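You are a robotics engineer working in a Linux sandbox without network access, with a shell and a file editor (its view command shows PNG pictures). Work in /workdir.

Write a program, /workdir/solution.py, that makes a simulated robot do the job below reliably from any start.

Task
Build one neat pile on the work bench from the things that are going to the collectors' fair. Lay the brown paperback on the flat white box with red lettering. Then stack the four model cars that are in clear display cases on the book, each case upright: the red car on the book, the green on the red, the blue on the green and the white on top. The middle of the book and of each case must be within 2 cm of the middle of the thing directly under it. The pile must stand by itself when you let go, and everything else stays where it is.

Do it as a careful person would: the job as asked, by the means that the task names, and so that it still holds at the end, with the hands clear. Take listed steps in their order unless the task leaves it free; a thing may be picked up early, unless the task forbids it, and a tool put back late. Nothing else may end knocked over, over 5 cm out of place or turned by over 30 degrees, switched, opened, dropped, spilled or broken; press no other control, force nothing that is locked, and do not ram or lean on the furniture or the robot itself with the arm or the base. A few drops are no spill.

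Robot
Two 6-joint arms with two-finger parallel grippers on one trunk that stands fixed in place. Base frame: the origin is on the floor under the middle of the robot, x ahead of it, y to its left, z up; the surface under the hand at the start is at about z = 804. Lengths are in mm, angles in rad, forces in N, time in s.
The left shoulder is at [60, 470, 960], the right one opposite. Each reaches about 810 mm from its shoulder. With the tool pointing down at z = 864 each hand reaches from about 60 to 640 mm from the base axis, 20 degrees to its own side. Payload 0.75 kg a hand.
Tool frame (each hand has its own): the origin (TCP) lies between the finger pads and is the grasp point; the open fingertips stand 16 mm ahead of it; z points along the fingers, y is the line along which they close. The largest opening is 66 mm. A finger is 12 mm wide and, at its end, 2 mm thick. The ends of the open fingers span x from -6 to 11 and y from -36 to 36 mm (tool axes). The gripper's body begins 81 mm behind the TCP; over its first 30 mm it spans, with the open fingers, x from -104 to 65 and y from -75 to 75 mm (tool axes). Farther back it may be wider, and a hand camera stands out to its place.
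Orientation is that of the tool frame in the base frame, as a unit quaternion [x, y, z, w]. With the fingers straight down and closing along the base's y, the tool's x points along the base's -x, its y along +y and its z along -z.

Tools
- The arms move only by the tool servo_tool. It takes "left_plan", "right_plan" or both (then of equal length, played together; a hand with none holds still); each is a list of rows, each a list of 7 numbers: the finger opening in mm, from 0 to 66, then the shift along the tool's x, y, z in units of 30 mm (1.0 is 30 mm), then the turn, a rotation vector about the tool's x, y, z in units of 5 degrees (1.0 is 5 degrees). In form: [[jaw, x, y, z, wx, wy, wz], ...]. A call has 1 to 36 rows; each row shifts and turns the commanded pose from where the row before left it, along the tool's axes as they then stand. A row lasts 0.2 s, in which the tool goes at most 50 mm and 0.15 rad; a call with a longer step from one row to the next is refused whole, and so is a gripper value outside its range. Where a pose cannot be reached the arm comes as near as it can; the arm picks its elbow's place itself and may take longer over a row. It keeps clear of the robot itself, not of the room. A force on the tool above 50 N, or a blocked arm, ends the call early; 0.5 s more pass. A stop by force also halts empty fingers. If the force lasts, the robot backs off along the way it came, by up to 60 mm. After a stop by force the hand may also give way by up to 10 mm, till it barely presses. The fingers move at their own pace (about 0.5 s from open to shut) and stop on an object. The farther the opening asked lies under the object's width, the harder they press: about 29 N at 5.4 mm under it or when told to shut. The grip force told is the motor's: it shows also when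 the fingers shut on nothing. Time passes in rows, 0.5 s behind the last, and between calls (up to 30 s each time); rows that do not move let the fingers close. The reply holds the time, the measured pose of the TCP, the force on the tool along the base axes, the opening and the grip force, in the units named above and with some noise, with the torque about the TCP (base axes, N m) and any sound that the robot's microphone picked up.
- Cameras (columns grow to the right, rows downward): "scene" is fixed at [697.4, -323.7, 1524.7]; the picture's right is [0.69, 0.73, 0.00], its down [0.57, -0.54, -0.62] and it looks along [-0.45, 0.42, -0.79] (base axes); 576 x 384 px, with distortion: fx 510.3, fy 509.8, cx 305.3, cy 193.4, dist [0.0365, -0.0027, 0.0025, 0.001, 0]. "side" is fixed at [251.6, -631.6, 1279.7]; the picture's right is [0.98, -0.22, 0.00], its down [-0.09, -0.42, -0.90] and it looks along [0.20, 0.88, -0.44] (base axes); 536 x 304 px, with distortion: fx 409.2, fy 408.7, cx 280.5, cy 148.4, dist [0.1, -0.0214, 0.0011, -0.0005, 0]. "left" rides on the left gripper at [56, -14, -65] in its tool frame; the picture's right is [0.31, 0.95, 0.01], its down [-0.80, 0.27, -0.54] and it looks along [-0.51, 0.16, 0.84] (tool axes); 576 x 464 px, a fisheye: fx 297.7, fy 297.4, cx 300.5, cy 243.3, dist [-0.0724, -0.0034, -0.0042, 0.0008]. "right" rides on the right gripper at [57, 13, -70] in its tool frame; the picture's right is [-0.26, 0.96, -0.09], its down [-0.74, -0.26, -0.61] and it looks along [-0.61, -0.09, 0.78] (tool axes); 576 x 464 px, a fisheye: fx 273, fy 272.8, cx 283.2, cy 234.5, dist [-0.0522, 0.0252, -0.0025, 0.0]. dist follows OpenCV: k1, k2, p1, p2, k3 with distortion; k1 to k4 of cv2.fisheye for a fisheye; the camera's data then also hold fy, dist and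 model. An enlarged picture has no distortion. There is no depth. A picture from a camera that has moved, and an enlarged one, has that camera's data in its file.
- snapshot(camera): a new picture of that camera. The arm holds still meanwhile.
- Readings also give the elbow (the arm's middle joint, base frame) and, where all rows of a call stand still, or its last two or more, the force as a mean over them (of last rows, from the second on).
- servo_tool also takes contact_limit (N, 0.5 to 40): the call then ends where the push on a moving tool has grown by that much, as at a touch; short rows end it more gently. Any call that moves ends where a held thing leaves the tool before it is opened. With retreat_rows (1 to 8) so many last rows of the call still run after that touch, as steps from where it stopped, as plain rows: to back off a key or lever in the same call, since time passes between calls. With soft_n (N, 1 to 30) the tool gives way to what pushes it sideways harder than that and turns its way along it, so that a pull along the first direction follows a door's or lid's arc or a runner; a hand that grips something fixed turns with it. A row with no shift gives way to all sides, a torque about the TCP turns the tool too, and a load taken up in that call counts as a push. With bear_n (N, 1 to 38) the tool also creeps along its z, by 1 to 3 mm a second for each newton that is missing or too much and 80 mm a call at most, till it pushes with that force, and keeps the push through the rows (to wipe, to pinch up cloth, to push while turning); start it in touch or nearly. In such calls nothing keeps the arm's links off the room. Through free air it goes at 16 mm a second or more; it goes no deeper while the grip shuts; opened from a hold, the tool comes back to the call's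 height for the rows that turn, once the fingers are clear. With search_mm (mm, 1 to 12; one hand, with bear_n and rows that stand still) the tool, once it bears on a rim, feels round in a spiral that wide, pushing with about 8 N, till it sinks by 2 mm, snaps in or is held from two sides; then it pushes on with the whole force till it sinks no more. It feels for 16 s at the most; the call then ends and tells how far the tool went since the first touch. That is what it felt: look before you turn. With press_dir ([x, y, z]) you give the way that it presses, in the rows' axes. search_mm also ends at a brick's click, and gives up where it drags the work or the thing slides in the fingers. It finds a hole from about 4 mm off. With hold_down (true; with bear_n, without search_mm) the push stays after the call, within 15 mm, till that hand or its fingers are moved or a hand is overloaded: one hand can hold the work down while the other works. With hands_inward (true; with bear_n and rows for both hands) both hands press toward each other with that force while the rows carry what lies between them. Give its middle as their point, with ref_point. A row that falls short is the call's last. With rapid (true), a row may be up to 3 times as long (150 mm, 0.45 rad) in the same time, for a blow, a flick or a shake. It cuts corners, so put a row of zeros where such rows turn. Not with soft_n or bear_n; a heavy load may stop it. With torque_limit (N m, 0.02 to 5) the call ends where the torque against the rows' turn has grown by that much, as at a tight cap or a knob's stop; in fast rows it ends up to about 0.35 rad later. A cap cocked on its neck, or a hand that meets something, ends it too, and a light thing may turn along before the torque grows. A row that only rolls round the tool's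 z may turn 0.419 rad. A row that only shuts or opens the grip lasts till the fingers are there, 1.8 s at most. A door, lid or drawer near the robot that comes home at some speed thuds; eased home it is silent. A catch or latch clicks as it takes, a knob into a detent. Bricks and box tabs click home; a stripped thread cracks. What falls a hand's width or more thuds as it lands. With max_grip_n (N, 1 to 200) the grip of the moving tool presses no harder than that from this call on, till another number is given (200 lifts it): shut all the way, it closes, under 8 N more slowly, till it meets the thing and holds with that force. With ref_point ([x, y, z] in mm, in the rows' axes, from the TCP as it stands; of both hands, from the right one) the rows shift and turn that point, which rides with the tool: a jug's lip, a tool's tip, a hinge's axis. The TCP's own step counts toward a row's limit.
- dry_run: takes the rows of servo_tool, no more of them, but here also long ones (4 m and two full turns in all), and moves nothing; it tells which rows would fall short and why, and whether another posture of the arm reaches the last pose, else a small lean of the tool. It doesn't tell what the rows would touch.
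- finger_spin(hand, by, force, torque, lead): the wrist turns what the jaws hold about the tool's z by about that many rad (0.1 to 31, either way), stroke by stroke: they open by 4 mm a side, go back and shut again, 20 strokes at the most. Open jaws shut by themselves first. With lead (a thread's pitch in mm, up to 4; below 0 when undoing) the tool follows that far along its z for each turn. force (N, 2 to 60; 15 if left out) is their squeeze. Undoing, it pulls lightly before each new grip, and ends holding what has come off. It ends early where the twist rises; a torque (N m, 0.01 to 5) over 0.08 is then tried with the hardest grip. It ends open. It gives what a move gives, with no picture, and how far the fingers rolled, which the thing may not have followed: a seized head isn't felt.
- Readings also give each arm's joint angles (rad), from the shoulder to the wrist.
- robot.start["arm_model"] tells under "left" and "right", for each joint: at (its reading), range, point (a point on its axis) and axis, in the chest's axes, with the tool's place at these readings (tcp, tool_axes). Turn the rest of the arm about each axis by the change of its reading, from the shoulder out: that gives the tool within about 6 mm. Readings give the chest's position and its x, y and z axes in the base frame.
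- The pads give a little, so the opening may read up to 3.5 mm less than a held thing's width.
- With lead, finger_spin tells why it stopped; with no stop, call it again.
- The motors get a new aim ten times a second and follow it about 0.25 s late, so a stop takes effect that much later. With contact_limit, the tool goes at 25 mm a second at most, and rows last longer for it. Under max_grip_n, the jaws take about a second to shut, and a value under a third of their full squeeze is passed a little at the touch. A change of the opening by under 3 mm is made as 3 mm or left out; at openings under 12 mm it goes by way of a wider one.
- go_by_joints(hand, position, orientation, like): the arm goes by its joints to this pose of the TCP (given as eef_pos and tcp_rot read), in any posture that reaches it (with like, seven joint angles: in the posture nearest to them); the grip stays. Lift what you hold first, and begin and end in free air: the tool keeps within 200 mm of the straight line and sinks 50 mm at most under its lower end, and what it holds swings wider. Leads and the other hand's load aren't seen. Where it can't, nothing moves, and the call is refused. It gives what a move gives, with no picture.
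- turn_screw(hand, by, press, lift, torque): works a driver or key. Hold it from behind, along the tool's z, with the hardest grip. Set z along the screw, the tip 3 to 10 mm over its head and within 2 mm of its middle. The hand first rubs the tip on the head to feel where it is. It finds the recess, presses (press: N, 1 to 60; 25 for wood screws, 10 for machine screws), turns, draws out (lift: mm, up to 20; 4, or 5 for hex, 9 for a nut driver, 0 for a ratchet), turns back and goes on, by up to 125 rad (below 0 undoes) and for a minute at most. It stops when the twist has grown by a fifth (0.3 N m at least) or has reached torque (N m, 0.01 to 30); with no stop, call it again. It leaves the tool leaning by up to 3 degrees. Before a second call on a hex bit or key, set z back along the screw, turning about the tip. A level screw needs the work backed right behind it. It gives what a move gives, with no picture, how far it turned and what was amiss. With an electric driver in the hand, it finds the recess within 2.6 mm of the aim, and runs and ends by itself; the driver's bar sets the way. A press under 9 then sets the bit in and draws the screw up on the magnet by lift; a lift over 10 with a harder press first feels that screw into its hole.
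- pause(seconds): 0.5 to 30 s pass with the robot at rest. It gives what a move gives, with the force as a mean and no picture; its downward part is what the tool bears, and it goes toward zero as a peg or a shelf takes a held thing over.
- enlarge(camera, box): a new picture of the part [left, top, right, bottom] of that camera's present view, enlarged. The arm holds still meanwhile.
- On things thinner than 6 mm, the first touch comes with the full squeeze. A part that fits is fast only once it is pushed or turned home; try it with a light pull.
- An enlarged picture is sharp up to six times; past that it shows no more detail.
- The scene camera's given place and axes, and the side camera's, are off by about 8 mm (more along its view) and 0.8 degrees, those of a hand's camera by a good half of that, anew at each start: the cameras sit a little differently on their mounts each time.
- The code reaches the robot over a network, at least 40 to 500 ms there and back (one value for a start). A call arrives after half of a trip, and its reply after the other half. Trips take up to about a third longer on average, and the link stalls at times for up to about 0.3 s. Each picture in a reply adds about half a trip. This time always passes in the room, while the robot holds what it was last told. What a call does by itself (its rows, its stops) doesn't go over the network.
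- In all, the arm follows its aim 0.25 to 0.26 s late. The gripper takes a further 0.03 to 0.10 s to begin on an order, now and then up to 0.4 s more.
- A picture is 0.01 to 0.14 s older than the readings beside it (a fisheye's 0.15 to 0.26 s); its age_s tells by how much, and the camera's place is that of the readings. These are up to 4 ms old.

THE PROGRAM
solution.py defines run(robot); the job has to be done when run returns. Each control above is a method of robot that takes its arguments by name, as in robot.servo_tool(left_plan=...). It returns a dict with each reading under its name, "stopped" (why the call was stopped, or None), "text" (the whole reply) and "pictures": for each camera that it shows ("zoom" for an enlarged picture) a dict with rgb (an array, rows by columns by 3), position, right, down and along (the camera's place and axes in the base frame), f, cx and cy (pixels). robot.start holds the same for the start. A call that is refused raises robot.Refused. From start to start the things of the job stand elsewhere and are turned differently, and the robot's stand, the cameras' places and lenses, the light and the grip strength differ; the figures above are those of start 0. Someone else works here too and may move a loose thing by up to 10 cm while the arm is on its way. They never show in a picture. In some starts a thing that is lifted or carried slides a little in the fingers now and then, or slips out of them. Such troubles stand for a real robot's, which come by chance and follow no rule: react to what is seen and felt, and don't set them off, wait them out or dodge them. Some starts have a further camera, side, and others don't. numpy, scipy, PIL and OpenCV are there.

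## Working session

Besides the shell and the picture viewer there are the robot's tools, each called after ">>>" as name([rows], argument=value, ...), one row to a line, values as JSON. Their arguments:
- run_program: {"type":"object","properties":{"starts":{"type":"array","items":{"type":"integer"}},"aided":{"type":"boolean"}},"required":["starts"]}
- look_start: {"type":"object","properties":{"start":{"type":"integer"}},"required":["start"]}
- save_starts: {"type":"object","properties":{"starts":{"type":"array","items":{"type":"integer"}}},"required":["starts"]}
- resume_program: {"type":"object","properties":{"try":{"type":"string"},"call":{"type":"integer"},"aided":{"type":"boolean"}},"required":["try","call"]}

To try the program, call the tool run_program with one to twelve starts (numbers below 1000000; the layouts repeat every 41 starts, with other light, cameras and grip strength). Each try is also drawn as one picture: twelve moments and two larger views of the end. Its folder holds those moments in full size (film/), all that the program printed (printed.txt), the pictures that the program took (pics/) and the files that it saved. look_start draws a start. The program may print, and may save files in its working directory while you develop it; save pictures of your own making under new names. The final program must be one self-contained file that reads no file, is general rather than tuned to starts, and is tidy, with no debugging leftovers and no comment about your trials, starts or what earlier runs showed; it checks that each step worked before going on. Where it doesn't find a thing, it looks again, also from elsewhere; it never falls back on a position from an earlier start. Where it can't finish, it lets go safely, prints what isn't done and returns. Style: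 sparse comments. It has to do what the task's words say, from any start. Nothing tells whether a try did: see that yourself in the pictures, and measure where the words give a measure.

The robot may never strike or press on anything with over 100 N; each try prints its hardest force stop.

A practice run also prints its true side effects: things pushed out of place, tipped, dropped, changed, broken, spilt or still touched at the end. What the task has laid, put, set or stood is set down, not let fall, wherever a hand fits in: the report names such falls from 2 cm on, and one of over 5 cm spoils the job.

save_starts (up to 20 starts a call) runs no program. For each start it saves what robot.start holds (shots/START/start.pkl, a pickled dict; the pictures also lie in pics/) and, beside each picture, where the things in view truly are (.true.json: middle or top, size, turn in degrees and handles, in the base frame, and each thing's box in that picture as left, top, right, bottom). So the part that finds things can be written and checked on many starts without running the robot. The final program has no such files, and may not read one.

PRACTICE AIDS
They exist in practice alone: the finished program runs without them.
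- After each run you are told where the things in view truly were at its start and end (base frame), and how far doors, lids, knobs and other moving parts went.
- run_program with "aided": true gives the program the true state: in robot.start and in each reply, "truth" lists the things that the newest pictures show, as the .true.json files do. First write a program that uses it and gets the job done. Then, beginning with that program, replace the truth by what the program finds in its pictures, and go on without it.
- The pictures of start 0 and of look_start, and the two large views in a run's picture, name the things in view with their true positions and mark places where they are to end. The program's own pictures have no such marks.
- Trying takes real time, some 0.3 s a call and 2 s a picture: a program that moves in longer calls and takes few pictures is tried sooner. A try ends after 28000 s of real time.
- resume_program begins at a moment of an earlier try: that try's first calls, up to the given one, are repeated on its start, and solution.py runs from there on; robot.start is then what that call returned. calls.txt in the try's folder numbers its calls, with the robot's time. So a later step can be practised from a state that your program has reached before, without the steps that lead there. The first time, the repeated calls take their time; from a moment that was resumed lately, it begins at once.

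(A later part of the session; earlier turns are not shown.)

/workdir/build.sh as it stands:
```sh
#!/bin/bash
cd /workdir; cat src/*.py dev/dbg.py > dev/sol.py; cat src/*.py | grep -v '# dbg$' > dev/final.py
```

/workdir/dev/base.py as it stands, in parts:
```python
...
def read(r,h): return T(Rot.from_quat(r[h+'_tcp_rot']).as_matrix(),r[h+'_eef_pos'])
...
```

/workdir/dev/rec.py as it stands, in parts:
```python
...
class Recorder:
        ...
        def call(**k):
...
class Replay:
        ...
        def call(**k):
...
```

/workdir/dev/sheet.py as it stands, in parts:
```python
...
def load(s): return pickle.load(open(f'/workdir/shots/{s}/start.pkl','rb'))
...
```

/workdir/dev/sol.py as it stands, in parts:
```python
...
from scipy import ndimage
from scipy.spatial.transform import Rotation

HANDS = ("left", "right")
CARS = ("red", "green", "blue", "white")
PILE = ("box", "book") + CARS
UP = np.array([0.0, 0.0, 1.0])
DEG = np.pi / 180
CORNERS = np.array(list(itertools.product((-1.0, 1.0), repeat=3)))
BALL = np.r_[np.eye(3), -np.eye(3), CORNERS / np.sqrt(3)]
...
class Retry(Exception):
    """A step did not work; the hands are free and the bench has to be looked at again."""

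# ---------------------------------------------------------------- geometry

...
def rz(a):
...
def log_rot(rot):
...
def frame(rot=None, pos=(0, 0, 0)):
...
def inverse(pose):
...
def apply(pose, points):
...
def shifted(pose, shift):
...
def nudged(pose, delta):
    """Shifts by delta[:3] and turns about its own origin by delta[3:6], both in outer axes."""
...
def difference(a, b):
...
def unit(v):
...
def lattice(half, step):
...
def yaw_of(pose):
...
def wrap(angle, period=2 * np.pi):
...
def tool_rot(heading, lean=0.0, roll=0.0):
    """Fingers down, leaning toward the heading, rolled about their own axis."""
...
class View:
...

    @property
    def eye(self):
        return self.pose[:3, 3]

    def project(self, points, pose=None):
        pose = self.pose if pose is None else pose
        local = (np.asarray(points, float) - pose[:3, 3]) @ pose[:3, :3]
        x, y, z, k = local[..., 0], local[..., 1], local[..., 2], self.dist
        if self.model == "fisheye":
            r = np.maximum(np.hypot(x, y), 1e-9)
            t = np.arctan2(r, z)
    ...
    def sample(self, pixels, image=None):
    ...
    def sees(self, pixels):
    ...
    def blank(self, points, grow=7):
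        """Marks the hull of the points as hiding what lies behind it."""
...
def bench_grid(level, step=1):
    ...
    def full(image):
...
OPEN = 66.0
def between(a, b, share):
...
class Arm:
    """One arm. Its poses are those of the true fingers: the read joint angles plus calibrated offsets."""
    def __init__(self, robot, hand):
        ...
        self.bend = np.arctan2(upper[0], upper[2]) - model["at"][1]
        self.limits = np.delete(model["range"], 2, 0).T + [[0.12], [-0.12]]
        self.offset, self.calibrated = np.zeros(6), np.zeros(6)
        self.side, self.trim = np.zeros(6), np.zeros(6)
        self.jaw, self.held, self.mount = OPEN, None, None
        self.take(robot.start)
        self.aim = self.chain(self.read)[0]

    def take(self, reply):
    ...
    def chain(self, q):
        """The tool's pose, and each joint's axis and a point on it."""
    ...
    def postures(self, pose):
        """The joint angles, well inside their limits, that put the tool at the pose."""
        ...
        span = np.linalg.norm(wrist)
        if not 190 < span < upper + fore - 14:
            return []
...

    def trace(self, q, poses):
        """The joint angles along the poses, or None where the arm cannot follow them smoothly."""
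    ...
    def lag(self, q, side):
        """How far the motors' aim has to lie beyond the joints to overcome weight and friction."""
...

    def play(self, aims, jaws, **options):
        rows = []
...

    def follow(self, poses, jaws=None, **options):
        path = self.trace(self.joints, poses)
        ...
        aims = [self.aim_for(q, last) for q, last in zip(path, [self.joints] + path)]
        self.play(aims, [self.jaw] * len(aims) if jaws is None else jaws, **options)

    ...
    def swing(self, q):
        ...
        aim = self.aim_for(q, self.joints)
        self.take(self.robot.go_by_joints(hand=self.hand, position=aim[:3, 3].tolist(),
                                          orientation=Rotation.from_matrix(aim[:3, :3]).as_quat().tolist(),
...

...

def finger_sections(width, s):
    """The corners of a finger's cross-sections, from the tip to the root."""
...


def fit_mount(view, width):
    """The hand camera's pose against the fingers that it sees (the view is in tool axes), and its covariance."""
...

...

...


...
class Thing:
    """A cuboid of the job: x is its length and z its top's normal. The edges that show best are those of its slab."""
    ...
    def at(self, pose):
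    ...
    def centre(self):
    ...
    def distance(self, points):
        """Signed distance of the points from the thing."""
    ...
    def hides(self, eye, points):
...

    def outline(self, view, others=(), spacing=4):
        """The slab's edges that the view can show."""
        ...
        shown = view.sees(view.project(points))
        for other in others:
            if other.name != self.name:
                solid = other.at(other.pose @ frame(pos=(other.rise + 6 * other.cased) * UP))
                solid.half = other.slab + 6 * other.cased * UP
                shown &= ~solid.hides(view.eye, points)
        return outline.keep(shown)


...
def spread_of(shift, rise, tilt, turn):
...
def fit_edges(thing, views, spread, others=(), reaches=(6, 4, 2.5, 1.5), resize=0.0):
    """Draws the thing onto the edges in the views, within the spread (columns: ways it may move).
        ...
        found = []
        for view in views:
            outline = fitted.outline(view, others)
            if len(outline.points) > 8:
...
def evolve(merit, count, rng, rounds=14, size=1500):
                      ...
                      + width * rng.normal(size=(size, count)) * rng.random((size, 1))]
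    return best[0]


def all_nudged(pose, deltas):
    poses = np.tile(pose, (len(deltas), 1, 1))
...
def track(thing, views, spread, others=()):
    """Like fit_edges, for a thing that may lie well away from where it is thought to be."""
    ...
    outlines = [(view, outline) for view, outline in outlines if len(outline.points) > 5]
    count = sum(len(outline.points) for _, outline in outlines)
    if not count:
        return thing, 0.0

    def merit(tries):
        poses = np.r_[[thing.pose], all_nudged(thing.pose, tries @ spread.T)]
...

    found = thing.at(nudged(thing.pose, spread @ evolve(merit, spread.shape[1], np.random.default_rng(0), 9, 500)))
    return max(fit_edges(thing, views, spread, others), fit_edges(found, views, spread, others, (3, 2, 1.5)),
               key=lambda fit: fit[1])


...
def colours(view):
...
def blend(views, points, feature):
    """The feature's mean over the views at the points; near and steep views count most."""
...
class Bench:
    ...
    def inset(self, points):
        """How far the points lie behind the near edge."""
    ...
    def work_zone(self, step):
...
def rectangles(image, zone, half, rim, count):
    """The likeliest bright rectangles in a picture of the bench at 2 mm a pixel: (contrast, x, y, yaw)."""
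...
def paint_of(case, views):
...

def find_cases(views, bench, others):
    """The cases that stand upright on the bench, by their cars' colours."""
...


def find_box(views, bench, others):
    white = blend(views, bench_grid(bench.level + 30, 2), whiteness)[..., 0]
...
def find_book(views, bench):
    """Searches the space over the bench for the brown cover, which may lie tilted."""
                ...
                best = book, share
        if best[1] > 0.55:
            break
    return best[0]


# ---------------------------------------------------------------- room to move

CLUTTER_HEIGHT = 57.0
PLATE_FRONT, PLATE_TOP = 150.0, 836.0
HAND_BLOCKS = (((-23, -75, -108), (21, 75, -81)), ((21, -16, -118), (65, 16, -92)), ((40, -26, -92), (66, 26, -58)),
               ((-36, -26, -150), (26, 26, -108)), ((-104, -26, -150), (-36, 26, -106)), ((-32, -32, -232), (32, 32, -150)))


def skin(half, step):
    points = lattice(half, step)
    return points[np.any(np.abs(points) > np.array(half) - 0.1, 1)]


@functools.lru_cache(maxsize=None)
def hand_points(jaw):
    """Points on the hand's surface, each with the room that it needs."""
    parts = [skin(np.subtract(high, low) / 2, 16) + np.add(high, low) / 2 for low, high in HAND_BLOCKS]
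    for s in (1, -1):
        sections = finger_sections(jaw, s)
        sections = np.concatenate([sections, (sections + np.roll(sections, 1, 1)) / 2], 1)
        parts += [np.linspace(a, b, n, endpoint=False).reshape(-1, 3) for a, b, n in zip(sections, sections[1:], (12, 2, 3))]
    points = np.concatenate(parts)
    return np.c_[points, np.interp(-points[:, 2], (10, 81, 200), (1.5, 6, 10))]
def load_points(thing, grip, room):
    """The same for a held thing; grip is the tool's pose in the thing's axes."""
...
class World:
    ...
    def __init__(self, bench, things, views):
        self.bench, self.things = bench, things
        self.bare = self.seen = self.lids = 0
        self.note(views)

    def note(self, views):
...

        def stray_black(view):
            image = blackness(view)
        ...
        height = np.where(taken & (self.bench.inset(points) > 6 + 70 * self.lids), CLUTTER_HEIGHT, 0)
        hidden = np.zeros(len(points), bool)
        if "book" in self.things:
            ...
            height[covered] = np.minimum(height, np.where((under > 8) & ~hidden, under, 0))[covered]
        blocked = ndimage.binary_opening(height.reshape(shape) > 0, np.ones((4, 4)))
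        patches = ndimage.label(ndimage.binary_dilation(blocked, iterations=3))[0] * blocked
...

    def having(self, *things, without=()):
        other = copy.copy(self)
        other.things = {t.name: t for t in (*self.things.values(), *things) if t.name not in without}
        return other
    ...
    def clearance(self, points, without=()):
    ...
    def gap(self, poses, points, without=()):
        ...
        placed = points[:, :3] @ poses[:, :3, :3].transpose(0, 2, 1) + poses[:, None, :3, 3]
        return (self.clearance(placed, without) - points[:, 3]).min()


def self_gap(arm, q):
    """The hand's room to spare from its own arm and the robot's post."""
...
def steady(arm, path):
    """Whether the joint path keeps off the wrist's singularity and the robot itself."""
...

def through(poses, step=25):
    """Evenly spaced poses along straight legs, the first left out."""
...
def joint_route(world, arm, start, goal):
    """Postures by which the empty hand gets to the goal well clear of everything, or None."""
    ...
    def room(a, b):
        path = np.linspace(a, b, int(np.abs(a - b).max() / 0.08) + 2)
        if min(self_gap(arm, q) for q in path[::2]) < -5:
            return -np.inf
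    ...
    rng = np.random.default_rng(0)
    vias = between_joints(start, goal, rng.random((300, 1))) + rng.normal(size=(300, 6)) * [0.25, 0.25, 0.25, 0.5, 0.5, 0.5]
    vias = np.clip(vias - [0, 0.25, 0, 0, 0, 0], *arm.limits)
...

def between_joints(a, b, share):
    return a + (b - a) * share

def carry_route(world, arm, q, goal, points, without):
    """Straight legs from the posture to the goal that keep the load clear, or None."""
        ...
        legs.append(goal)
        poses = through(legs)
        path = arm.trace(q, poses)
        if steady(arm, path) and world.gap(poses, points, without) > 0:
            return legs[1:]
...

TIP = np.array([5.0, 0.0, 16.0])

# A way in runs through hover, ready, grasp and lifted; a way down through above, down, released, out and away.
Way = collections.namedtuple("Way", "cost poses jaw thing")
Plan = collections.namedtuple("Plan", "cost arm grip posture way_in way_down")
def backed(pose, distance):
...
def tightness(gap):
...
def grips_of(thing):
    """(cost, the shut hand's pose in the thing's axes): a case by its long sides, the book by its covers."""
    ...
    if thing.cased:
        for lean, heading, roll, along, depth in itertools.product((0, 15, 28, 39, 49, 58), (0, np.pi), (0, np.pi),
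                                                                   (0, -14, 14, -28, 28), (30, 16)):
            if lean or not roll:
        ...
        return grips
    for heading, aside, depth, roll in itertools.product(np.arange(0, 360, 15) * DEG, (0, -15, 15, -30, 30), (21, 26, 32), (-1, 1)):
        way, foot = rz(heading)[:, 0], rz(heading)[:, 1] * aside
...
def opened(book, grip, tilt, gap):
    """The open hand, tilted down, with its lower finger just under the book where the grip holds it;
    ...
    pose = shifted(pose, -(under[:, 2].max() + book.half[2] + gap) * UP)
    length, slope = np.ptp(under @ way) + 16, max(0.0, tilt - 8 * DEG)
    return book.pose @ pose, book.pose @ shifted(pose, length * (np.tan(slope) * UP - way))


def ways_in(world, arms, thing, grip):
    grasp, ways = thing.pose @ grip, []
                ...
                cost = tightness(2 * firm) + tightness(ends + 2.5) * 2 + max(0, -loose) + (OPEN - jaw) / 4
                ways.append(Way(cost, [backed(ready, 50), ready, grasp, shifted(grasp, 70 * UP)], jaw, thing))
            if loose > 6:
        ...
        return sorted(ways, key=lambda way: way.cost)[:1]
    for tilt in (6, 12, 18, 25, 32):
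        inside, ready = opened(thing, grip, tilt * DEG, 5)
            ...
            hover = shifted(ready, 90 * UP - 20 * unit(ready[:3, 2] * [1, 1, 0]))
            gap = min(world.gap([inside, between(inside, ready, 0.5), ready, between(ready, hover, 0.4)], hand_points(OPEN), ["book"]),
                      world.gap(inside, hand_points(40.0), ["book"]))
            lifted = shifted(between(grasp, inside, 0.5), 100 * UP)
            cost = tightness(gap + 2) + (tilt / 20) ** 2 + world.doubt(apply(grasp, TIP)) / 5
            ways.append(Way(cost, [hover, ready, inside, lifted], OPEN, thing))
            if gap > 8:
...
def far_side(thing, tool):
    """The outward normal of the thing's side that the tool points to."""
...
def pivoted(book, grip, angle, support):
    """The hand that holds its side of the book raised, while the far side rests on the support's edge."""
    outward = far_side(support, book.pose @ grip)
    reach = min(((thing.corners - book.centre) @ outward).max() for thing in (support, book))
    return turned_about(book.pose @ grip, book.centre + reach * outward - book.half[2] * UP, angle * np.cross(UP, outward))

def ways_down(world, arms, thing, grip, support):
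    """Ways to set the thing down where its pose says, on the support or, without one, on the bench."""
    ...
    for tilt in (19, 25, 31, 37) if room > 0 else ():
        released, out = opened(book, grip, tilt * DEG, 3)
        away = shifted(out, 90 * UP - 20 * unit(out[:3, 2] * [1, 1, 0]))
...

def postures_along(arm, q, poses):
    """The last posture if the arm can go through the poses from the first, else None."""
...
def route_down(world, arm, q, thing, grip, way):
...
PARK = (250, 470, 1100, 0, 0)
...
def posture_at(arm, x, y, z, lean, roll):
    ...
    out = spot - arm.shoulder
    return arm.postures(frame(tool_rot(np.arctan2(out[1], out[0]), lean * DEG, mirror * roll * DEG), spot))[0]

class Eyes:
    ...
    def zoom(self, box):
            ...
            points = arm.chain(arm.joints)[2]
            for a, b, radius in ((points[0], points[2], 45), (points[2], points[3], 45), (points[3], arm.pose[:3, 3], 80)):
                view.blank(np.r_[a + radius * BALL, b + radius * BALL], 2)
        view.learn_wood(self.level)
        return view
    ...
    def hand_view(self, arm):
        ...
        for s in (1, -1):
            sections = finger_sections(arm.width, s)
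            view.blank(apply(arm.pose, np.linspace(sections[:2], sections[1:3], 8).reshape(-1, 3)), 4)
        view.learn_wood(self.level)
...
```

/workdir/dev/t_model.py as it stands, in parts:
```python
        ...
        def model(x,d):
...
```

View /workdir/view/a.png

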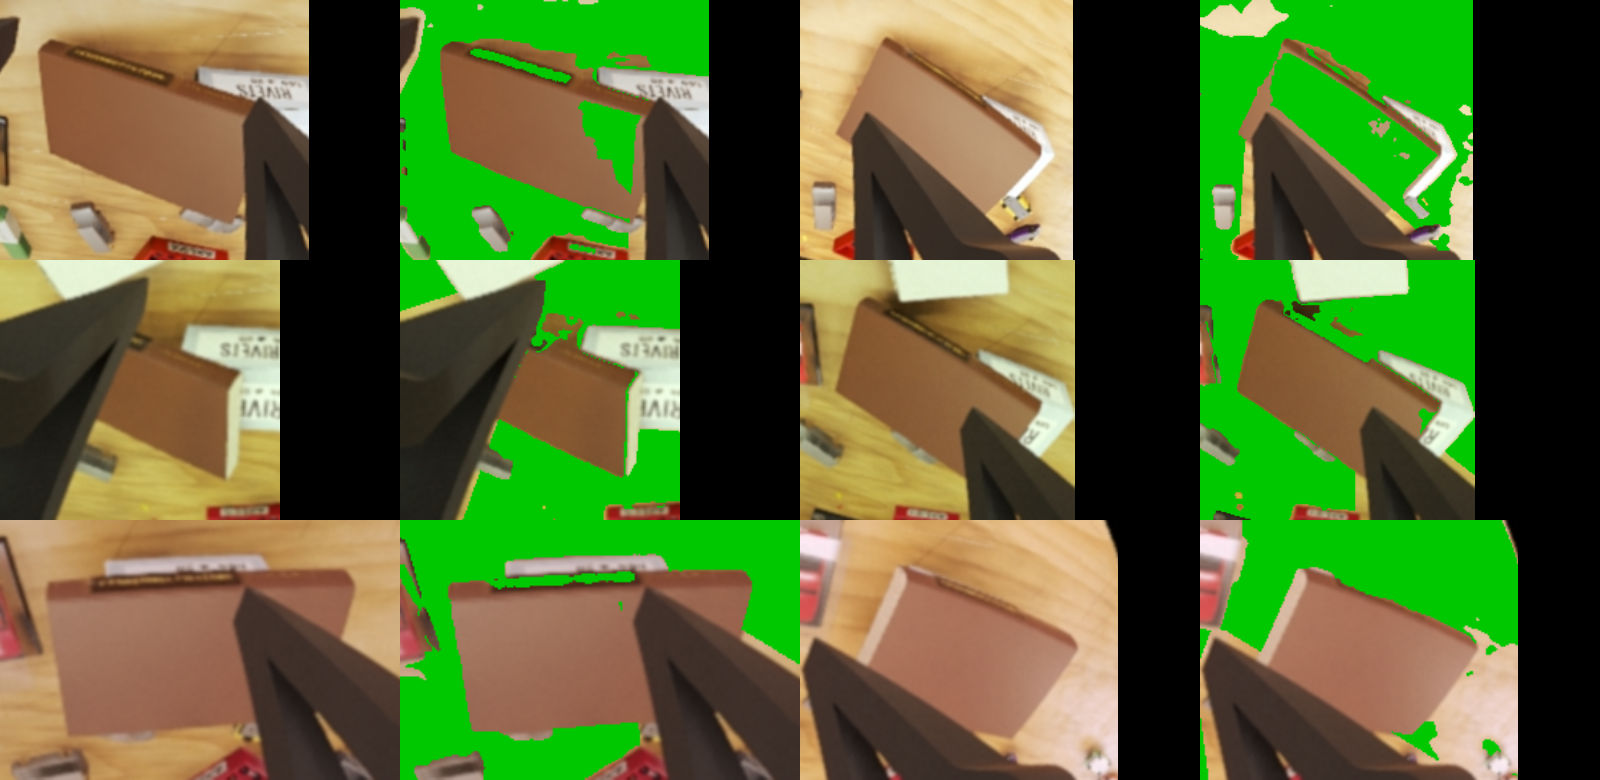

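```bash
cd /workdir && python - <<'E'
def edit(p,*pairs):
    s=open(p).read()
    for a,b in pairs:
        assert s.count(a)==1,(p,a,s.count(a))
        s=s.replace(a,b)
    open(p,'w').write(s)
open('dev/ed.py','w').write('''def edit(p,*pairs):
    p='/workdir/src/'+p; s=open(p).read()
    for x in pairs:
        if len(x)==3:
            a=s.index(x[0]); b=s.index(x[1],a+1) if x[1] else len(s); s=s[:a]+x[2]+s[b:]; continue
        assert s.count(x[0])==1,(p,x[0],s.count(x[0]))
        s=s.replace(*x)
    open(p,'w').write(s)
''')
import sys; sys.path.insert(0,'dev')
from ed import edit
edit('d_arm.py',
("        self.limits = np.delete(model[\"range\"], 2, 0).T + [[0.12], [-0.12]]\n","        self.limits = np.delete(model[\"range\"], 2, 0).T + [[0.1], [-0.1]]\n        self.reach = self.links[0] + self.links[1] - 7\n"),
("if not 190 < span < upper + fore - 14:","if not 180 < span < self.reach:"),
("        self.jaw, self.held, self.mount = OPEN, None, None\n","        self.jaw, self.held, self.mount, self.way_out = OPEN, None, None, []\n"),
("    def play(self","    def follow(",'''    def call(self, control, **arguments):
        try:
            self.take(control(**arguments))
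        except self.robot.Refused as refusal:
            self.stopped = str(refusal)
        if self.stopped:
            self.aim = self.chain(self.read + self.lag(self.read, self.side))[0]
            raise Retry(f"the {self.hand} arm stopped: {self.stopped}")

    def play(self, aims, jaws):
        rows = []
        for aim, jaw in zip(aims, jaws):
            gap = difference(self.aim, aim)
            count = int(max(np.linalg.norm(gap[:3]) / 45, np.linalg.norm(gap[3:]) / 0.14)) + 1
            for _ in range(count):
                step = inverse(self.aim) @ nudged(self.aim, gap / count)
                rows.append([float(jaw), *(step[:3, 3] / 30), *(log_rot(step[:3, :3]) / (5 * DEG))])
                self.aim = nudged(self.aim, gap / count)
        self.jaw = jaws[-1]
        for part in np.array_split(rows, (len(rows) + 35) // 36):
            self.call(self.robot.servo_tool, **{self.hand + "_plan": part.tolist()})

'''),
("def follow(self, poses, jaws=None, **options):","def follow(self, poses, jaws=None):"),
("if jaws is None else jaws, **options)","if jaws is None else jaws)"),
("        self.take(self.robot.go_by_joints(","# -------",'''        self.call(self.robot.go_by_joints, hand=self.hand, position=aim[:3, 3].tolist(),
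                  orientation=Rotation.from_matrix(aim[:3, :3]).as_quat().tolist(), like=np.insert(q - self.offset, 2, 0).tolist())
        self.aim = aim

    def grip(self, jaw):
        self.play([self.aim] * 2, [jaw] * 2)


'''),
("def finger_sections(","def fit_mount",'''def finger_sections(width, s, hollow=0.0):
    """The corners of a finger's cross-sections from the tip to the root, where its inner face lies back by hollow."""
    return np.array([[(x, s * (width / 2 + y), z) for x, y in ((low, inner), (high, inner), (high, outer), (low, outer))]
                     for z, low, high, inner, outer in ((16.2, -1, 11, 0, 2.5), (-40, -24, 23, hollow, 27),
                                                        (-55, -30, 26, hollow, 27), (-81, -18, 18, hollow, 27))])


'''))
edit('e_things.py',
('''        for other in others:
            if other.name != self.name:
                solid = other.at(other.pose @ frame(pos=(other.rise + 6 * other.cased) * UP))
                solid.half = other.slab + 6 * other.cased * UP
                shown &= ~solid.hides(view.eye, points)
''','''        for solid in self.solids()[1:] + [s for other in others if other.name != self.name for s in other.solids()]:
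            shown &= ~solid.hides(view.eye, points)
'''),
('''    def outline(self, view''','''    def solids(self):
        """The parts that cannot be seen through: the slab and the car on it."""
        slab, car = self.at(self.pose @ frame(pos=self.rise * UP)), self.at(self.pose @ frame(pos=-4 * UP))
        slab.half, car.half = self.slab + 0.5, np.array([38, 15, 12])
        return [slab, car] if self.cased else [slab]

    def outline(self, view'''),
('''    return max(fit_edges(thing, views, spread, others), fit_edges(found, views, spread, others, (3, 2, 1.5)),
               key=lambda fit: fit[1])''','''    far = fit_edges(found, views, spread, others, (3, 2, 1.5))
    return far if far[1] > near[1] + 0.1 else near'''),
('''    count = sum(len(outline.points) for _, outline in outlines)
    if not count:
        return thing, 0.0
''','''    count = sum(len(outline.points) for _, outline in outlines)
    near = fit_edges(thing, views, spread, others, (4, 2.5, 1.5))
    if not count or near[1] > 0.75:
        return near
'''),
('''    @property
    def corners(self):''','''    @property
    def bottom(self):
        return 2 * self.centre[2] - self.top

    @property
    def level(self):
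        return self.pose[2, 2] > np.cos(4 * DEG)

    @property
    def corners(self):'''),
("def find_cases(views, bench, others):","def find_box",'''def find_cases(views, bench, others, height):
    """The cases that stand upright at that height, by their cars' colours."""
    dark, found = blend(views, bench_grid(height + 4, 2), blackness)[..., 0], {}
    for contrast, x, y, yaw in rectangles(dark, bench.work_zone(2), np.array([50.5, 24.8]), 6, 10):
        case = Thing(CARS[0], frame(rz(yaw), (x, y, height + 23.5)))
        shown = [v for v in views if not any(o.hides(v.eye, case.centre[None])[0] for o in others if not o.cased)]
        paint = paint_of(case, shown or views)
        case.name = CARS[np.argmax(paint)]
        case, share = fit_edges(case, views, spread_of(4, 0.3, 0, 4), others, resize=0.02)
        case.merit = contrast * share * min(paint.max(), 0.3)
        if contrast > 0.1 and share > 0.4 and paint.max() > 0.08 and case.merit > getattr(found.get(case.name), "merit", 0):
            found[case.name] = case
    return found


'''),
("    return best[0]\n\n\ndef all_nudged","    return best[0]\n\n\ndef all_nudged"),
("        if best[1] > 0.55:",None,'''        if best[1] > 0.55:
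            break
    return best[0]


def find_things(views, bench, known):
    """The things of the job that the views show; known ones are looked for where they were, first."""
    things = {}
    for name, old in known.items():
        thing, share = fit_edges(old, views, spread_of(3, 1, 0.5, 2), known.values())
        if share > 0.5:
            things[name] = thing
    found = {"book": things.get("book") or find_book(views, bench)}
    found["box"] = things.get("box") or find_box(views, bench, [t for t in found.values() if t])
    things.update({name: thing for name, thing in found.items() if thing})
    if "box" not in things and "box" in known:
        box, share = track(known["box"], views, spread_of(12, 0.3, 0, 8), things.values())
        if share > 0.45:
            things["box"] = box
    for below in (None,) + PILE[:-1]:
        if set(CARS) - set(things) and (below is None or (below in things and things[below].level)):
            height = things[below].top if below else bench.level
            things = {**find_cases(views, bench, list(things.values()), height), **things}
    return things


'''))
edit('f_world.py',
("        self.bare = self.seen = self.lids = 0\n","        self.bare = self.seen = self.lids = 0\n        self.slack = 0.0\n"),
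("        for view in views:\n            pixels, ray = view.project(points), points - view.eye","        def stray_black",'''        book, under, beside = self.things.get("book"), 0, np.full(len(points), np.inf)
        if book:
            under = ((book.centre - points) @ book.pose[:3, 2] - book.half[2]) / max(book.pose[2, 2], 0.1)
            beside = book.distance(points + under[:, None] * UP)
        for view in views:
            pixels, ray = view.project(points), points - view.eye
            span = np.linalg.norm(ray, axis=1)
            good = view.sees(pixels) & (view.focal[0] / span > 0.5) & (-ray[:, 2] / span > 0.3)
            for thing in self.things.values():
                if not thing.cased or thing.top > self.bench.level + 60:
                    good &= ~thing.hides(view.eye, points)
            light, red, _ = view.sample(pixels, view.tint).T
            shadow = (beside < 25) & (light < -0.15) & (np.abs(red - 0.22) < 0.22)
            self.bare, self.seen = self.bare + (good & (shadow | (view.sample(pixels, view.wood) > 0))), self.seen + good

'''),
("        hidden = np.zeros(len(points), bool)","        blocked = ndimage.binary_opening",'''        hidden = (beside < 4) & (self.seen == 0)
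        height = np.where(beside < 4, np.minimum(height, under * ((under > 8) & ~hidden)), height)
'''),
("    def having(self, *things, without=()):\n        other = copy.copy(self)\n","    def having(self, *things, without=(), slack=0.0):\n        \"\"\"A variant of this world; with slack 1 the margins that a plan keeps in reserve are given up.\"\"\"\n        other = copy.copy(self)\n        other.slack = slack\n"),
("- points[:, 3]).min()\n","- points[:, 3]).min() + 3 * self.slack\n"),
("def self_gap(arm, q):","def through(",'''def arm_gap(world, arm, q):
    """The hand's room to spare from its own arm and the robot's post, and the forearm's from the things."""
    pose, _, (shoulder, _, elbow, wrist, _, _) = arm.chain(q)
    points = apply(pose, hand_points(OPEN)[:, :3][hand_points(OPEN)[:, 2] > -151][::3])
    room = [world.clearance(np.linspace(wrist, elbow, 10)).min() - 52]
    for a, b, radius in ((elbow, wrist + 40 * unit(elbow - wrist), 30), (shoulder, elbow, 60),
                         (shoulder - 130 * UP, shoulder, 110), (800 * UP, 1600 * UP, 80)):
        share = np.clip((points - a) @ (b - a) / np.sum((b - a) ** 2), 0, 1)
        room.append(np.linalg.norm(points - a - share[:, None] * (b - a), axis=1).min() - radius)
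    return min(room) + 8 * world.slack


def end_posture(world, arm, q, poses):
    """The posture after going straight through the poses, or None if that comes too near to the arm's limits."""
    path, spare = arm.trace(q, poses[:1] + through(poses)), 1 - world.slack
    if path is None or np.abs(path)[:, 4].min() < 0.08 + 0.12 * spare:
        return None
    if np.any((path < arm.limits[0] + 0.1 * spare) | (path > arm.limits[1] - 0.1 * spare)):
        return None
    if max(np.linalg.norm(apply(pose, -arm.links[2] * UP) - arm.shoulder) for pose in poses) > arm.reach - 9 * spare:
        return None
    return path[-1] if all(arm_gap(world, arm, q) > 0 for q in path[::2] + path[-1:]) else None


'''),
("if min(self_gap(arm, q) for q in path[::2]) < -5:","if min(arm_gap(world, arm, q) for q in path[1:]) < -9:"),
("between_joints(start, goal, rng.random((300, 1)))","start + (goal - start) * rng.random((300, 1))"),
("def between_joints(","def carry_route",""),
('''        poses = through(legs)
        path = arm.trace(q, poses)
        if steady(arm, path) and world.gap(poses, points, without) > 0:''','''        if end_posture(world, arm, q, legs) is not None and world.gap(through(legs), points) > 0:'''),
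("def carry_route(world, arm, q, goal, points, without):","def carry_route(world, arm, q, goal, points):"),
)
edit('h_eyes.py',
("    return arm.postures(frame(tool_rot(np.arctan2(out[1], out[0]), lean * DEG, mirror * roll * DEG), spot))[0]",
 "    return next(iter(arm.postures(frame(tool_rot(np.arctan2(out[1], out[0]), lean * DEG, mirror * roll * DEG), spot))), None)"),
("            for a, b, radius in ((points[0], points[2], 45)","        view.learn_wood",'''            for a, b in ((points[0], points[2]), (points[2], points[3])):
                view.blank(np.r_[a + 45 * BALL, b + 45 * BALL], 2)
            for low, high in HAND_BLOCKS:
                view.blank(apply(arm.pose, np.where(CORNERS > 0, high, low) + 6 * CORNERS), 2)
            for s in (1, -1):
                view.blank(apply(arm.pose, finger_sections(arm.width, s).reshape(-1, 3)), 5)
'''),
("sections = finger_sections(arm.width, s)\n","sections = finger_sections(arm.width, s, 5.3)\n"),
)
edit('g_plan.py',
("TIP = np.array([5.0, 0.0, 16.0])\n","TIP = np.array([5.0, 0.0, 16.0])\nLEANS = (0, 15, 28, 39, 49, 58)\n"),
("itertools.product((0, 15, 28, 39, 49, 58), (0, np.pi), (0, np.pi),\n                                                                   (0, -14, 14, -28, 28), (30, 16))","itertools.product(LEANS, (0, np.pi), (0, np.pi), (0, -14, 14, -28, 28), (30, 16))"),
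("(0, -15, 15, -30, 30), (21","range(-36, 37, 12), (21"),
("    length, slope = np.ptp(under @ way) + 16, max(0.0, tilt - 8 * DEG)\n    return book.pose @ pose, book.pose @ shifted(pose, length * (np.tan(slope) * UP - way))",
 "    return book.pose @ pose, book.pose @ shifted(pose, (np.ptp(under @ way) + 18) * (np.tan(tilt / 3) * UP - way))"),
("            lifted = shifted(between(grasp, inside, 0.5), 100 * UP)\n","            shut = pivoted(thing, grip, min(0.6 * tilt + 4, 22) * DEG, thing)\n            gap = min(gap, world.gap(shut, hand_points(22.0), [\"book\"]))\n"),
('''            gap = min(world.gap([inside, between(inside, ready, 0.5), ready, between(ready, hover, 0.4)], hand_points(OPEN), ["book"]),
                      world.gap(inside, hand_points(40.0), ["book"]))
''','''            gap = world.gap([inside, between(inside, ready, 0.5), ready, between(ready, hover, 0.4)], hand_points(OPEN), ["book"])
'''),
("[hover, ready, inside, lifted], OPEN, thing))","[hover, ready, inside, shut, lifted(world, thing, shut)], OPEN, thing))"),
("[backed(ready, 50), ready, grasp, shifted(grasp, 70 * UP)]","[backed(ready, 50), ready, grasp, grasp, lifted(world, thing, grasp)]"),
("def ways_in(",'''def lifted(world, thing, pose):
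    return shifted(pose, max(30, world.bench.level + CLUTTER_HEIGHT + 15 - thing.bottom) * UP)


def ways_in('''),
("for tilt in (6, 12, 18, 25, 32):","for tilt in (6, 12, 18, 25, 32, 39):"),
("# A way in runs through hover, ready, grasp and lifted;","# A way in runs through hover, ready, inside, shut and lifted;"),
("book.centre + reach * outward - book.half[2] * UP, angle * np.cross(UP, outward))","book.centre + reach * outward - book.half[2] * normal, angle * np.cross(normal, outward))"),
("    outward = far_side(support, book.pose @ grip)\n","    outward, normal = far_side(support, book.pose @ grip), book.pose[:3, 2]\n"),
("opened(book, grip, tilt * DEG, 3)","opened(book, grip, tilt * DEG, 5.5)"),
("def postures_along(",None,'''def route_down(world, arm, q, grip, way):
    """The legs that carry the thing to the start of the way down, if the arm can go on from there."""
    world = world.having(without=[way.thing.name], slack=world.slack)
    if all(end_posture(world, arm, p, way.poses) is None for p in arm.postures(way.poses[0]) if p[4] * q[4] > 0):
        return None
    points = np.r_[hand_points(50.0 if way.thing.cased else 22.0), load_points(way.thing, grip, 8)]
    return carry_route(world, arm, q, way.poses[0], points)


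def all_ways_down(world, arms, thing, grip, goals, support):
    ways = (way._replace(cost=way.cost + extra) for extra, pose in goals for way in ways_down(world, arms, thing.at(pose), grip, support))
    return sorted((way for way in ways if way.cost < np.inf), key=lambda way: way.cost)


def plan_transfer(world, arms, thing, goals, support=None):
    """The cheapest plan to take the thing to one of the goals, which are (cost, pose); None if there is none."""
    best, least = None, min((extra for extra, _ in goals), default=np.inf)
    for cost, grip in sorted(grips_of(thing), key=lambda g: g[0]):
        budget = (best.cost - 1 if best else 1e3) - cost
        entries = [way for way in ways_in(world, arms, thing, grip) if way.cost + least < budget] if least < budget else []
        wanted = [goal for goal in goals if any(goal[0] + way.cost < budget for way in entries)]
        pairs = itertools.product(entries, all_ways_down(world, arms, thing, grip, wanted, support))
        for way_in, way_down in sorted(pairs, key=lambda pair: pair[0].cost + pair[1].cost):
            total = cost + way_in.cost + way_down.cost
            for arm in arms:
                for posture in arm.postures(way_in.poses[0]) if total < (best.cost if best else np.inf) else ():
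                    q = end_posture(world, arm, posture, way_in.poses) if arm.postures(way_down.poses[0]) else None
                    if q is not None and route_down(world, arm, q, grip, way_down):
                        best = Plan(total, arm, grip, posture, way_in, way_down)
    return best


def plan_push(world, arms, book, shift, support=None):
    """The cheapest plan to slide the flat book with both fingertips, square to one of its sides; None if there is none."""
    way, best, beneath = unit(shift), None, ["book"] + ([support.name] if support else [])
    cover = apply(book.pose, lattice(book.half * [1, 1, 0], 12) + 4 * UP)
    room = [world.clearance(cover + step, beneath).min() for step in np.linspace(0 * shift, shift, 16)]
    if min(room) < min(room[0] - 1.5, 3):
        return None
    for lean, roll, jaw in itertools.product((35, 55, 15, -5, -25), (0, np.pi), (OPEN, 40.0, 20.0)):
        rot = tool_rot(np.arctan2(way[1], way[0]), lean * DEG, roll)
        touch = frame(rot, book.centre - rot @ TIP)
        points = apply(touch, hand_points(jaw)[:, :3])
        touch = shifted(touch, ((book.corners @ way).min() - (points[points[:, 2] < book.top + 2] @ way).max()) * way)
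        ready, end, out = (shifted(touch, step) for step in (-10 * way, shift, shift - 10 * way))
        poses = [shifted(ready, 80 * UP), ready, end, out, shifted(out, 80 * UP)]
        cost = tightness(2 * world.gap(through(poses), hand_points(jaw), ["book"])) + ((lean - 35) / 40) ** 2 + (OPEN - jaw) / 15
        for arm in arms:
            for posture in arm.postures(poses[0]) if cost < (best.cost if best else np.inf) else ():
                if end_posture(world, arm, posture, poses) is not None:
                    best = Plan(cost, arm, None, posture, Way(cost, poses, jaw, book), Way(0, [], jaw, book.at(shifted(book.pose, shift))))
    return best


# ---------------------------------------------------------------- what to do next

def resting_on(thing, support, yaw):
    return frame(rz(yaw), (*support.centre[:2], support.centre[2] + support.half[2] + thing.half[2]))


def offset_on(thing, support):
    """How far the thing's middle is from the support's; infinite unless it lies flat on it."""
    miss = thing.centre - resting_on(thing, support, 0)[:3, 3]
    return np.hypot(*miss[:2]) if thing.level and abs(miss[2]) < 8 else np.inf


def pile_count(things):
    """How many things of the pile, from the box up, are in their places."""
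    for count, name in enumerate(PILE):
        if name not in things or (count and offset_on(things[name], things[PILE[count - 1]]) > 16.5):
            return count
    return len(PILE)


def reach_table(arms, poses):
    """For each pose of a case: at which of the leans each arm's wrist gets to it, from one end or the other."""
    poses, leans, table = np.reshape(poses, (-1, 4, 4)), np.outer((1, -1), LEANS).ravel() * DEG, []
    for arm in arms:
        wrists = (arm.links[2] + 12) * np.c_[np.sin(leans), 0 * leans, np.cos(leans)] + 25 * UP
        span = np.linalg.norm(wrists @ poses[:, :3, :3].transpose(0, 2, 1) + poses[:, None, :3, 3] - arm.shoulder, axis=2)
        table.append(((span > 230) & (span < arm.reach - 12)).reshape(len(poses), 2, -1).any(1))
    return np.concatenate(table, 1)


def pile_goals(world, arms, thing, support):
    """Poses on the support, the neatest cheapest. The lowest case sets the way that all of them face."""
    goals = []
    for turn in range(0, 360, 30):
        pose = resting_on(thing, support, yaw_of(support.pose) + turn * DEG)
        cost = (25 if support.cased else 5) * (turn % 180 > 0) + 9 * (turn % 90 > 0)
        for level, name in enumerate(CARS[1:] if thing.name == CARS[0] else (), 1):
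            there = reach_table(arms, shifted(pose, 2 * level * thing.half[2] * UP))
            here = reach_table(arms, world.things[name].pose) if name in world.things else there
            cost += 30 * (not there.any()) + 2 * (not (here & there).any())
        goals.append((cost, pose))
    least = min(cost for cost, _ in goals)
    return [(cost - least, pose) for cost, pose in goals]


def bench_goals(world, arms, case, keep_clear=None, onward=None):
    """Free places on the bench for the case; with onward, only those from which it can go on to that pose."""
    level = world.bench.level
    poses = np.array([frame(rz(yaw * DEG), (x, y, level + case.half[2]))
                      for x, y, yaw in itertools.product(range(270, 560, 28), range(-364, 365, 28), range(0, 180, 45))])
    points = lattice(case.half * [1, 1, 0], 26) @ poses[:, :3, :3].transpose(0, 2, 1) + poses[:, None, :3, 3] + 6 * UP
    free = (world.clearance(points, [case.name]).min(1) > 28) & (world.bench.inset(points).min(1) > 15)
    if "box" in world.things:
        free &= np.linalg.norm((points - world.things["box"].centre)[..., :2], axis=2).min(1) > 135
    if keep_clear is not None:
        free &= cKDTree(keep_clear).query(points)[0].min(1) > 45
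    table = reach_table(arms, poses)
    free &= (table & reach_table(arms, case.pose)).any(1) | (not case.level)
    if onward is not None:
        free &= (table & reach_table(arms, onward)).any(1)
    poses, goals = poses[free], []
    cost = np.linalg.norm(poses[:, :3, 3] - case.centre, axis=1) / 150 - table[free].mean(1) * 4
    for i in np.argsort(cost):
        if len(goals) < 16 and all(np.abs(poses[i] - pose)[:2] @ [40, 40, 0, 1] @ [1, 1] > 70 for _, pose in goals):
            goals += [(cost[i] - cost.min(), poses[i] @ frame(rz(turn))) for turn in (0, np.pi)]
    return goals


def swept(plan):
    """Points of the hand and of the thing where the plan brings them."""
    points = [apply(pose, hand_points(OPEN)[::2, :3]) for pose in plan.way_in.poses + plan.way_down.poses]
    start, end = plan.way_in.thing, plan.way_down.thing
    poses = through([start.pose, end.pose]) if plan.grip is None else [end.pose]
    return np.concatenate(points + [apply(pose, skin(end.half, 16)) for pose in poses])


def plans_over_edge(world, arms, book, box):
    """Slides a book that lies flat on the bench, sideways first if need be, until it can be taken at the edge."""
    sides = [s * book.pose[:3, i] * [1, 1, 0] for i in (0, 1) for s in (1, -1)]
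    for aside, way in itertools.product(sorted(range(-180, 181, 30), key=abs), sorted(sides, key=lambda v: v[0])[:2]):
        shift = aside * np.cross(UP, way)
        moved = book.at(shifted(book.pose, shift))
        gain = world.bench.inset(moved.centre) - world.bench.inset(moved.centre + way)
        length = min(world.bench.inset(moved.centre) - 20, world.bench.inset(moved.corners).min() + 55)
        plans = [plan_push(world, arms, book, shift)] if aside and gain > 0.5 else []
        if gain > 0.5 and length > 4 and all(plans):
            plans.append(plan_push(world.having(moved), arms, moved, length / gain * way))
            if plans[-1]:
                moved = plans[-1].way_down.thing
                plans.append(plan_transfer(world.having(moved), arms, moved, pile_goals(world, arms, book, box), box))
                if plans[-1]:
                    return plans
    return []


def plans_to_pile(world, arms, thing, support):
    """The steps that bring the thing onto the support, with everything else left where it is."""
    goals = pile_goals(world, arms, thing, support)
    direct = plan_transfer(world, arms, thing, goals, support)
    if thing.cased and (not direct or direct.way_down.cost > 12):
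        spots = bench_goals(world, arms, thing, onward=min(goals, key=lambda goal: goal[0])[1])
        for _ in range(3):
            first = plan_transfer(world, arms, thing, spots)
            if not first:
                break
            moved = first.way_down.thing
            second = plan_transfer(world.having(moved), arms, moved, goals, support)
            if second and (not direct or second.cost + 6 < direct.cost):
                return [first, second]
            spots = [spot for spot in spots if np.linalg.norm(spot[1][:3, 3] - moved.centre) > 1]
    if not direct and not thing.cased and thing.level and thing.bottom < world.bench.level + 8:
        return plans_over_edge(world, arms, thing, support)
    return [direct] if direct else []


def next_plan(world, arms, may_centre):
    things, count = world.things, pile_count(world.things)
    book, box = things["book"], things["box"]
    strays = [things[name] for name in PILE[max(count + 1, 2):] if name in things and things[name].bottom > world.bench.level + 10]
    if strays:
        case = max(strays, key=lambda thing: thing.top)
        return plan_transfer(world, arms, case, bench_goals(world, arms, case))
    if count < 3 and may_centre and offset_on(book, box) < 50:
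        miss = (box.centre - book.centre) @ book.pose[:3, :2]
        for i in np.argsort(-np.abs(miss)):
            plan = abs(miss[i]) > 6.5 and plan_push(world, arms, book, miss[i] * book.pose[:3, i] * [1, 1, 0], box)
            if plan:
                return plan
    thing, support = things[PILE[count]], things[PILE[count - 1]]
    plans = plans_to_pile(world, arms, thing, support)
    cost = max(plan.cost for plan in plans) if plans else np.inf
    if cost > 12:
        loose = [name for name in PILE[count + 1:] if name in things and book.distance(things[name].corners).min() > 6]
        easier = plans_to_pile(world.having(without=loose), arms, thing, support)
        if easier:
            points = np.concatenate([swept(plan) for plan in easier])
            blockers = sorted((things[name].distance(points).min(), name) for name in loose)
            blockers = [things[name] for room, name in blockers if room < 12]
            for case in blockers if max(plan.cost for plan in easier) + 3 * len(blockers) < cost else ():
                plan = plan_transfer(world, arms, case, bench_goals(world, arms, case, points))
                if plan and plan.cost < cost - 4:
                    return plan
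    return plans[0] if plans else None


'''))
edit('a_geom.py',("from scipy.spatial.transform","from scipy.spatial import cKDTree\nfrom scipy.spatial.transform"))
E
cat > dev/t_plan.py <<'E'
import sys,time,pickle; sys.path.insert(0,'/workdir/dev')
from sol import *
from sheet import load
class R: pass
def arms_of(s):
    r=R(); r.start=load(s); return [Arm(r,h) for h in HANDS]
def show(p):
    if p is None: return 'NONE'
    t=p.way_down.thing
    if p.grip is None: return 'push %s c%.1f %s'%(p.arm.hand[0],p.cost,(t.centre-p.way_in.thing.centre)[:2].round())
    w=p.way_in.poses[2]; d=p.way_down.poses[2]; P=lambda w:-np.arcsin(np.clip(w[2,2],-1,1))/DEG
    return '%s %s c%.0f(%.0f %.0f) %s p%.0f>%.0f%s z%.0f y%.0f'%(t.name,p.arm.hand[0],p.cost,p.way_in.cost,p.way_down.cost,apply(p.grip,TIP).round().astype(int)[:2],P(w),P(d),'' if p.way_in.jaw==66 else ' j%d'%p.way_in.jaw,t.centre[2],wrap(yaw_of(t.pose)/DEG,180))
def simulate(W,arms):
    out=[]
    for _ in range(14):
        if pile_count(W.things)==6: break
        t=time.time(); p=next_plan(W,arms,True); out.append(show(p)+(' %.0fs'%(time.time()-t) if time.time()-t>3 else ''))
        if p is None: break
        if joint_route(W,p.arm,posture_at(p.arm,*PARK),p.posture) is None: out.append('NOROUTE')
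        W=W.having(p.way_down.thing)
    return ' | '.join(out)
if __name__=='__main__':
  for s in map(int,sys.argv[1:]):
    W=pickle.load(open(f'/workdir/cache/world{s}.pk','rb')); print(s,'box y%.0f'%wrap(yaw_of(W.things['box'].pose)/DEG,180),simulate(W,arms_of(s%41)),flush=True)
E
./build.sh; export OMP_NUM_THREADS=1; python dev/t_free.py 1 2 4 5 11 14 16 23 27 33 35 40; (python dev/t_plan.py 1 2 4 5 11 14 > /tmp/a & python dev/t_plan.py 16 23 27 33 35 40 > /tmp/b; wait; cat /tmp/a /tmp/b)
```

```text
1 box y22 book l c22(6 13) [24 35] p35>19 z836 y22 7s | push l c0.0 [  6. -15.] | red r c1(0 0) [2 0] p62>62 z870 y22 | green r c1(0 0) [-3  0] p51>51 z917 y22 | blue r c1(0 0) [3 0] p51>51 z964 y22 | white r c2(0 0) [3 0] p41>41 z1011 y22
2 box y61 white r c2(0 0) [0 0] p90>90 z814 y-90 9s | blue r c0(0 0) [0 0] p90>90 z814 y-90 9s | book r c16(0 16) [-64  30] p12>25 z832 y-89 9s | red l c0(0 0) [0 0] p90>90 z866 y-89 | green l c1(0 0) [-2  0] p62>62 z913 y-89 | blue r c1(0 0) [3 0] p51>51 z960 y-89 | white r c2(0 0) [3 0] p41>41 z1007 y-89
4 box y85 book r c3(0 3) [-64  12] p25>25 z833 y85 3s | red l c6(0 0) [-27   0] p75>75 z868 y85 | green r c1(0 0) [2 0] p62>62 z915 y85 | blue r c0(0 0) [1 0] p75>75 z962 y85 | white r c0(0 0) [1 0] p75>75 z1009 y85
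5 box y-76 book l c10(0 9) [ 0 35] p11>31 z847 y-76 4s | push l c0.0 [16.  4.] | red l c1(0 0) [-3  0] p51>51 z881 y-76 | green r c8(6 0) [-2  0] p62>62 z928 y-76 | blue r c1(0 0) [2 0] p62>62 z975 y-76 | white r c1(0 0) [2 0] p62>62 z1022 y-76
11 box y-53 book l c15(1 12) [-3 36] p22>37 z839 y-53 8s | push l c0.0 [13. 10.] | red l c0(0 0) [-1  0] p75>75 z874 y-53 | green r c3(0 0) [2 0] p62>62 z822 y0 | green r c4(3 0) [3 0] p41>41 j57 z921 y-53 | blue r c2(0 0) [3 0] p41>41 z968 y-53 | white r c4(0 0) [3 0] p51>51 z822 y-90 | white l c6(2 0) [11  0] p51>51 z1015 y-53
14 box y83 blue r c0(0 0) [0 0] p90>90 z819 y0 6s | book l c6(3 3) [63  0] p6>25 z837 y83 3s | red l c0(0 0) [1 0] p75>75 z871 y83 | green r c3(1 0) [-12   0] p62>62 z918 y83 | blue r c0(0 0) [1 0] p75>75 z965 y83 | NONE
16 box y48 NONE 27s
23 box y-59 book l c5(2 2) [-63 -24] p25>25 z840 y-59 4s | red l c0(0 0) [1 0] p75>75 z875 y-59 | green r c0(0 0) [-1  0] p75>75 z922 y-59 | blue r c0(0 0) [1 0] p75>75 z969 y-59 | white r c1(0 0) [2 0] p62>62 z1016 y-59
27 box y76 book l c7(3 3) [-67  25] p31>25 z849 y76 5s | red l c0(0 0) [1 0] p75>75 z883 y76 | green r c3(0 0) [-11   0] p41>41 z930 y76 | blue l c2(0 0) [-3  0] p41>41 z977 y76 | white r c0(0 0) [0 0] p90>90 z831 y-45 | white l c1(0 0) [-2  0] p62>62 z1024 y76
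33 box y88 book l c3(0 1) [66 38] p12>19 z841 y88 | red l c0(0 0) [0 0] p90>90 z875 y88 | green l c1(0 0) [3 0] p51>51 z922 y88 | blue r c0(0 0) [1 0] p75>75 z969 y88 | white r c1(0 0) [2 0] p62>62 z1016 y88
35 box y81 book l c2(0 2) [63  0] p12>25 z833 y81 | red l c4(0 0) [-12   0] p62>62 z867 y81 | green r c0(0 0) [1 0] p75>75 z914 y81 | blue r c5(3 0) [1 0] p75>75 j57 z961 y81 | white r c0(0 0) [1 0] p75>75 z1008 y81
40 box y-59 book l c5(0 3) [ 66 -38] p27>19 z850 y-59 5s | red l c9(2 0) [27  0] p75>75 z884 y-59 | green l c1(0 0) [3 0] p51>51 z931 y-59 | blue r c1(0 0) [3 0] p51>51 z978 y-59 | white r c2(0 0) [3 0] p41>41 z1025 y-59
```

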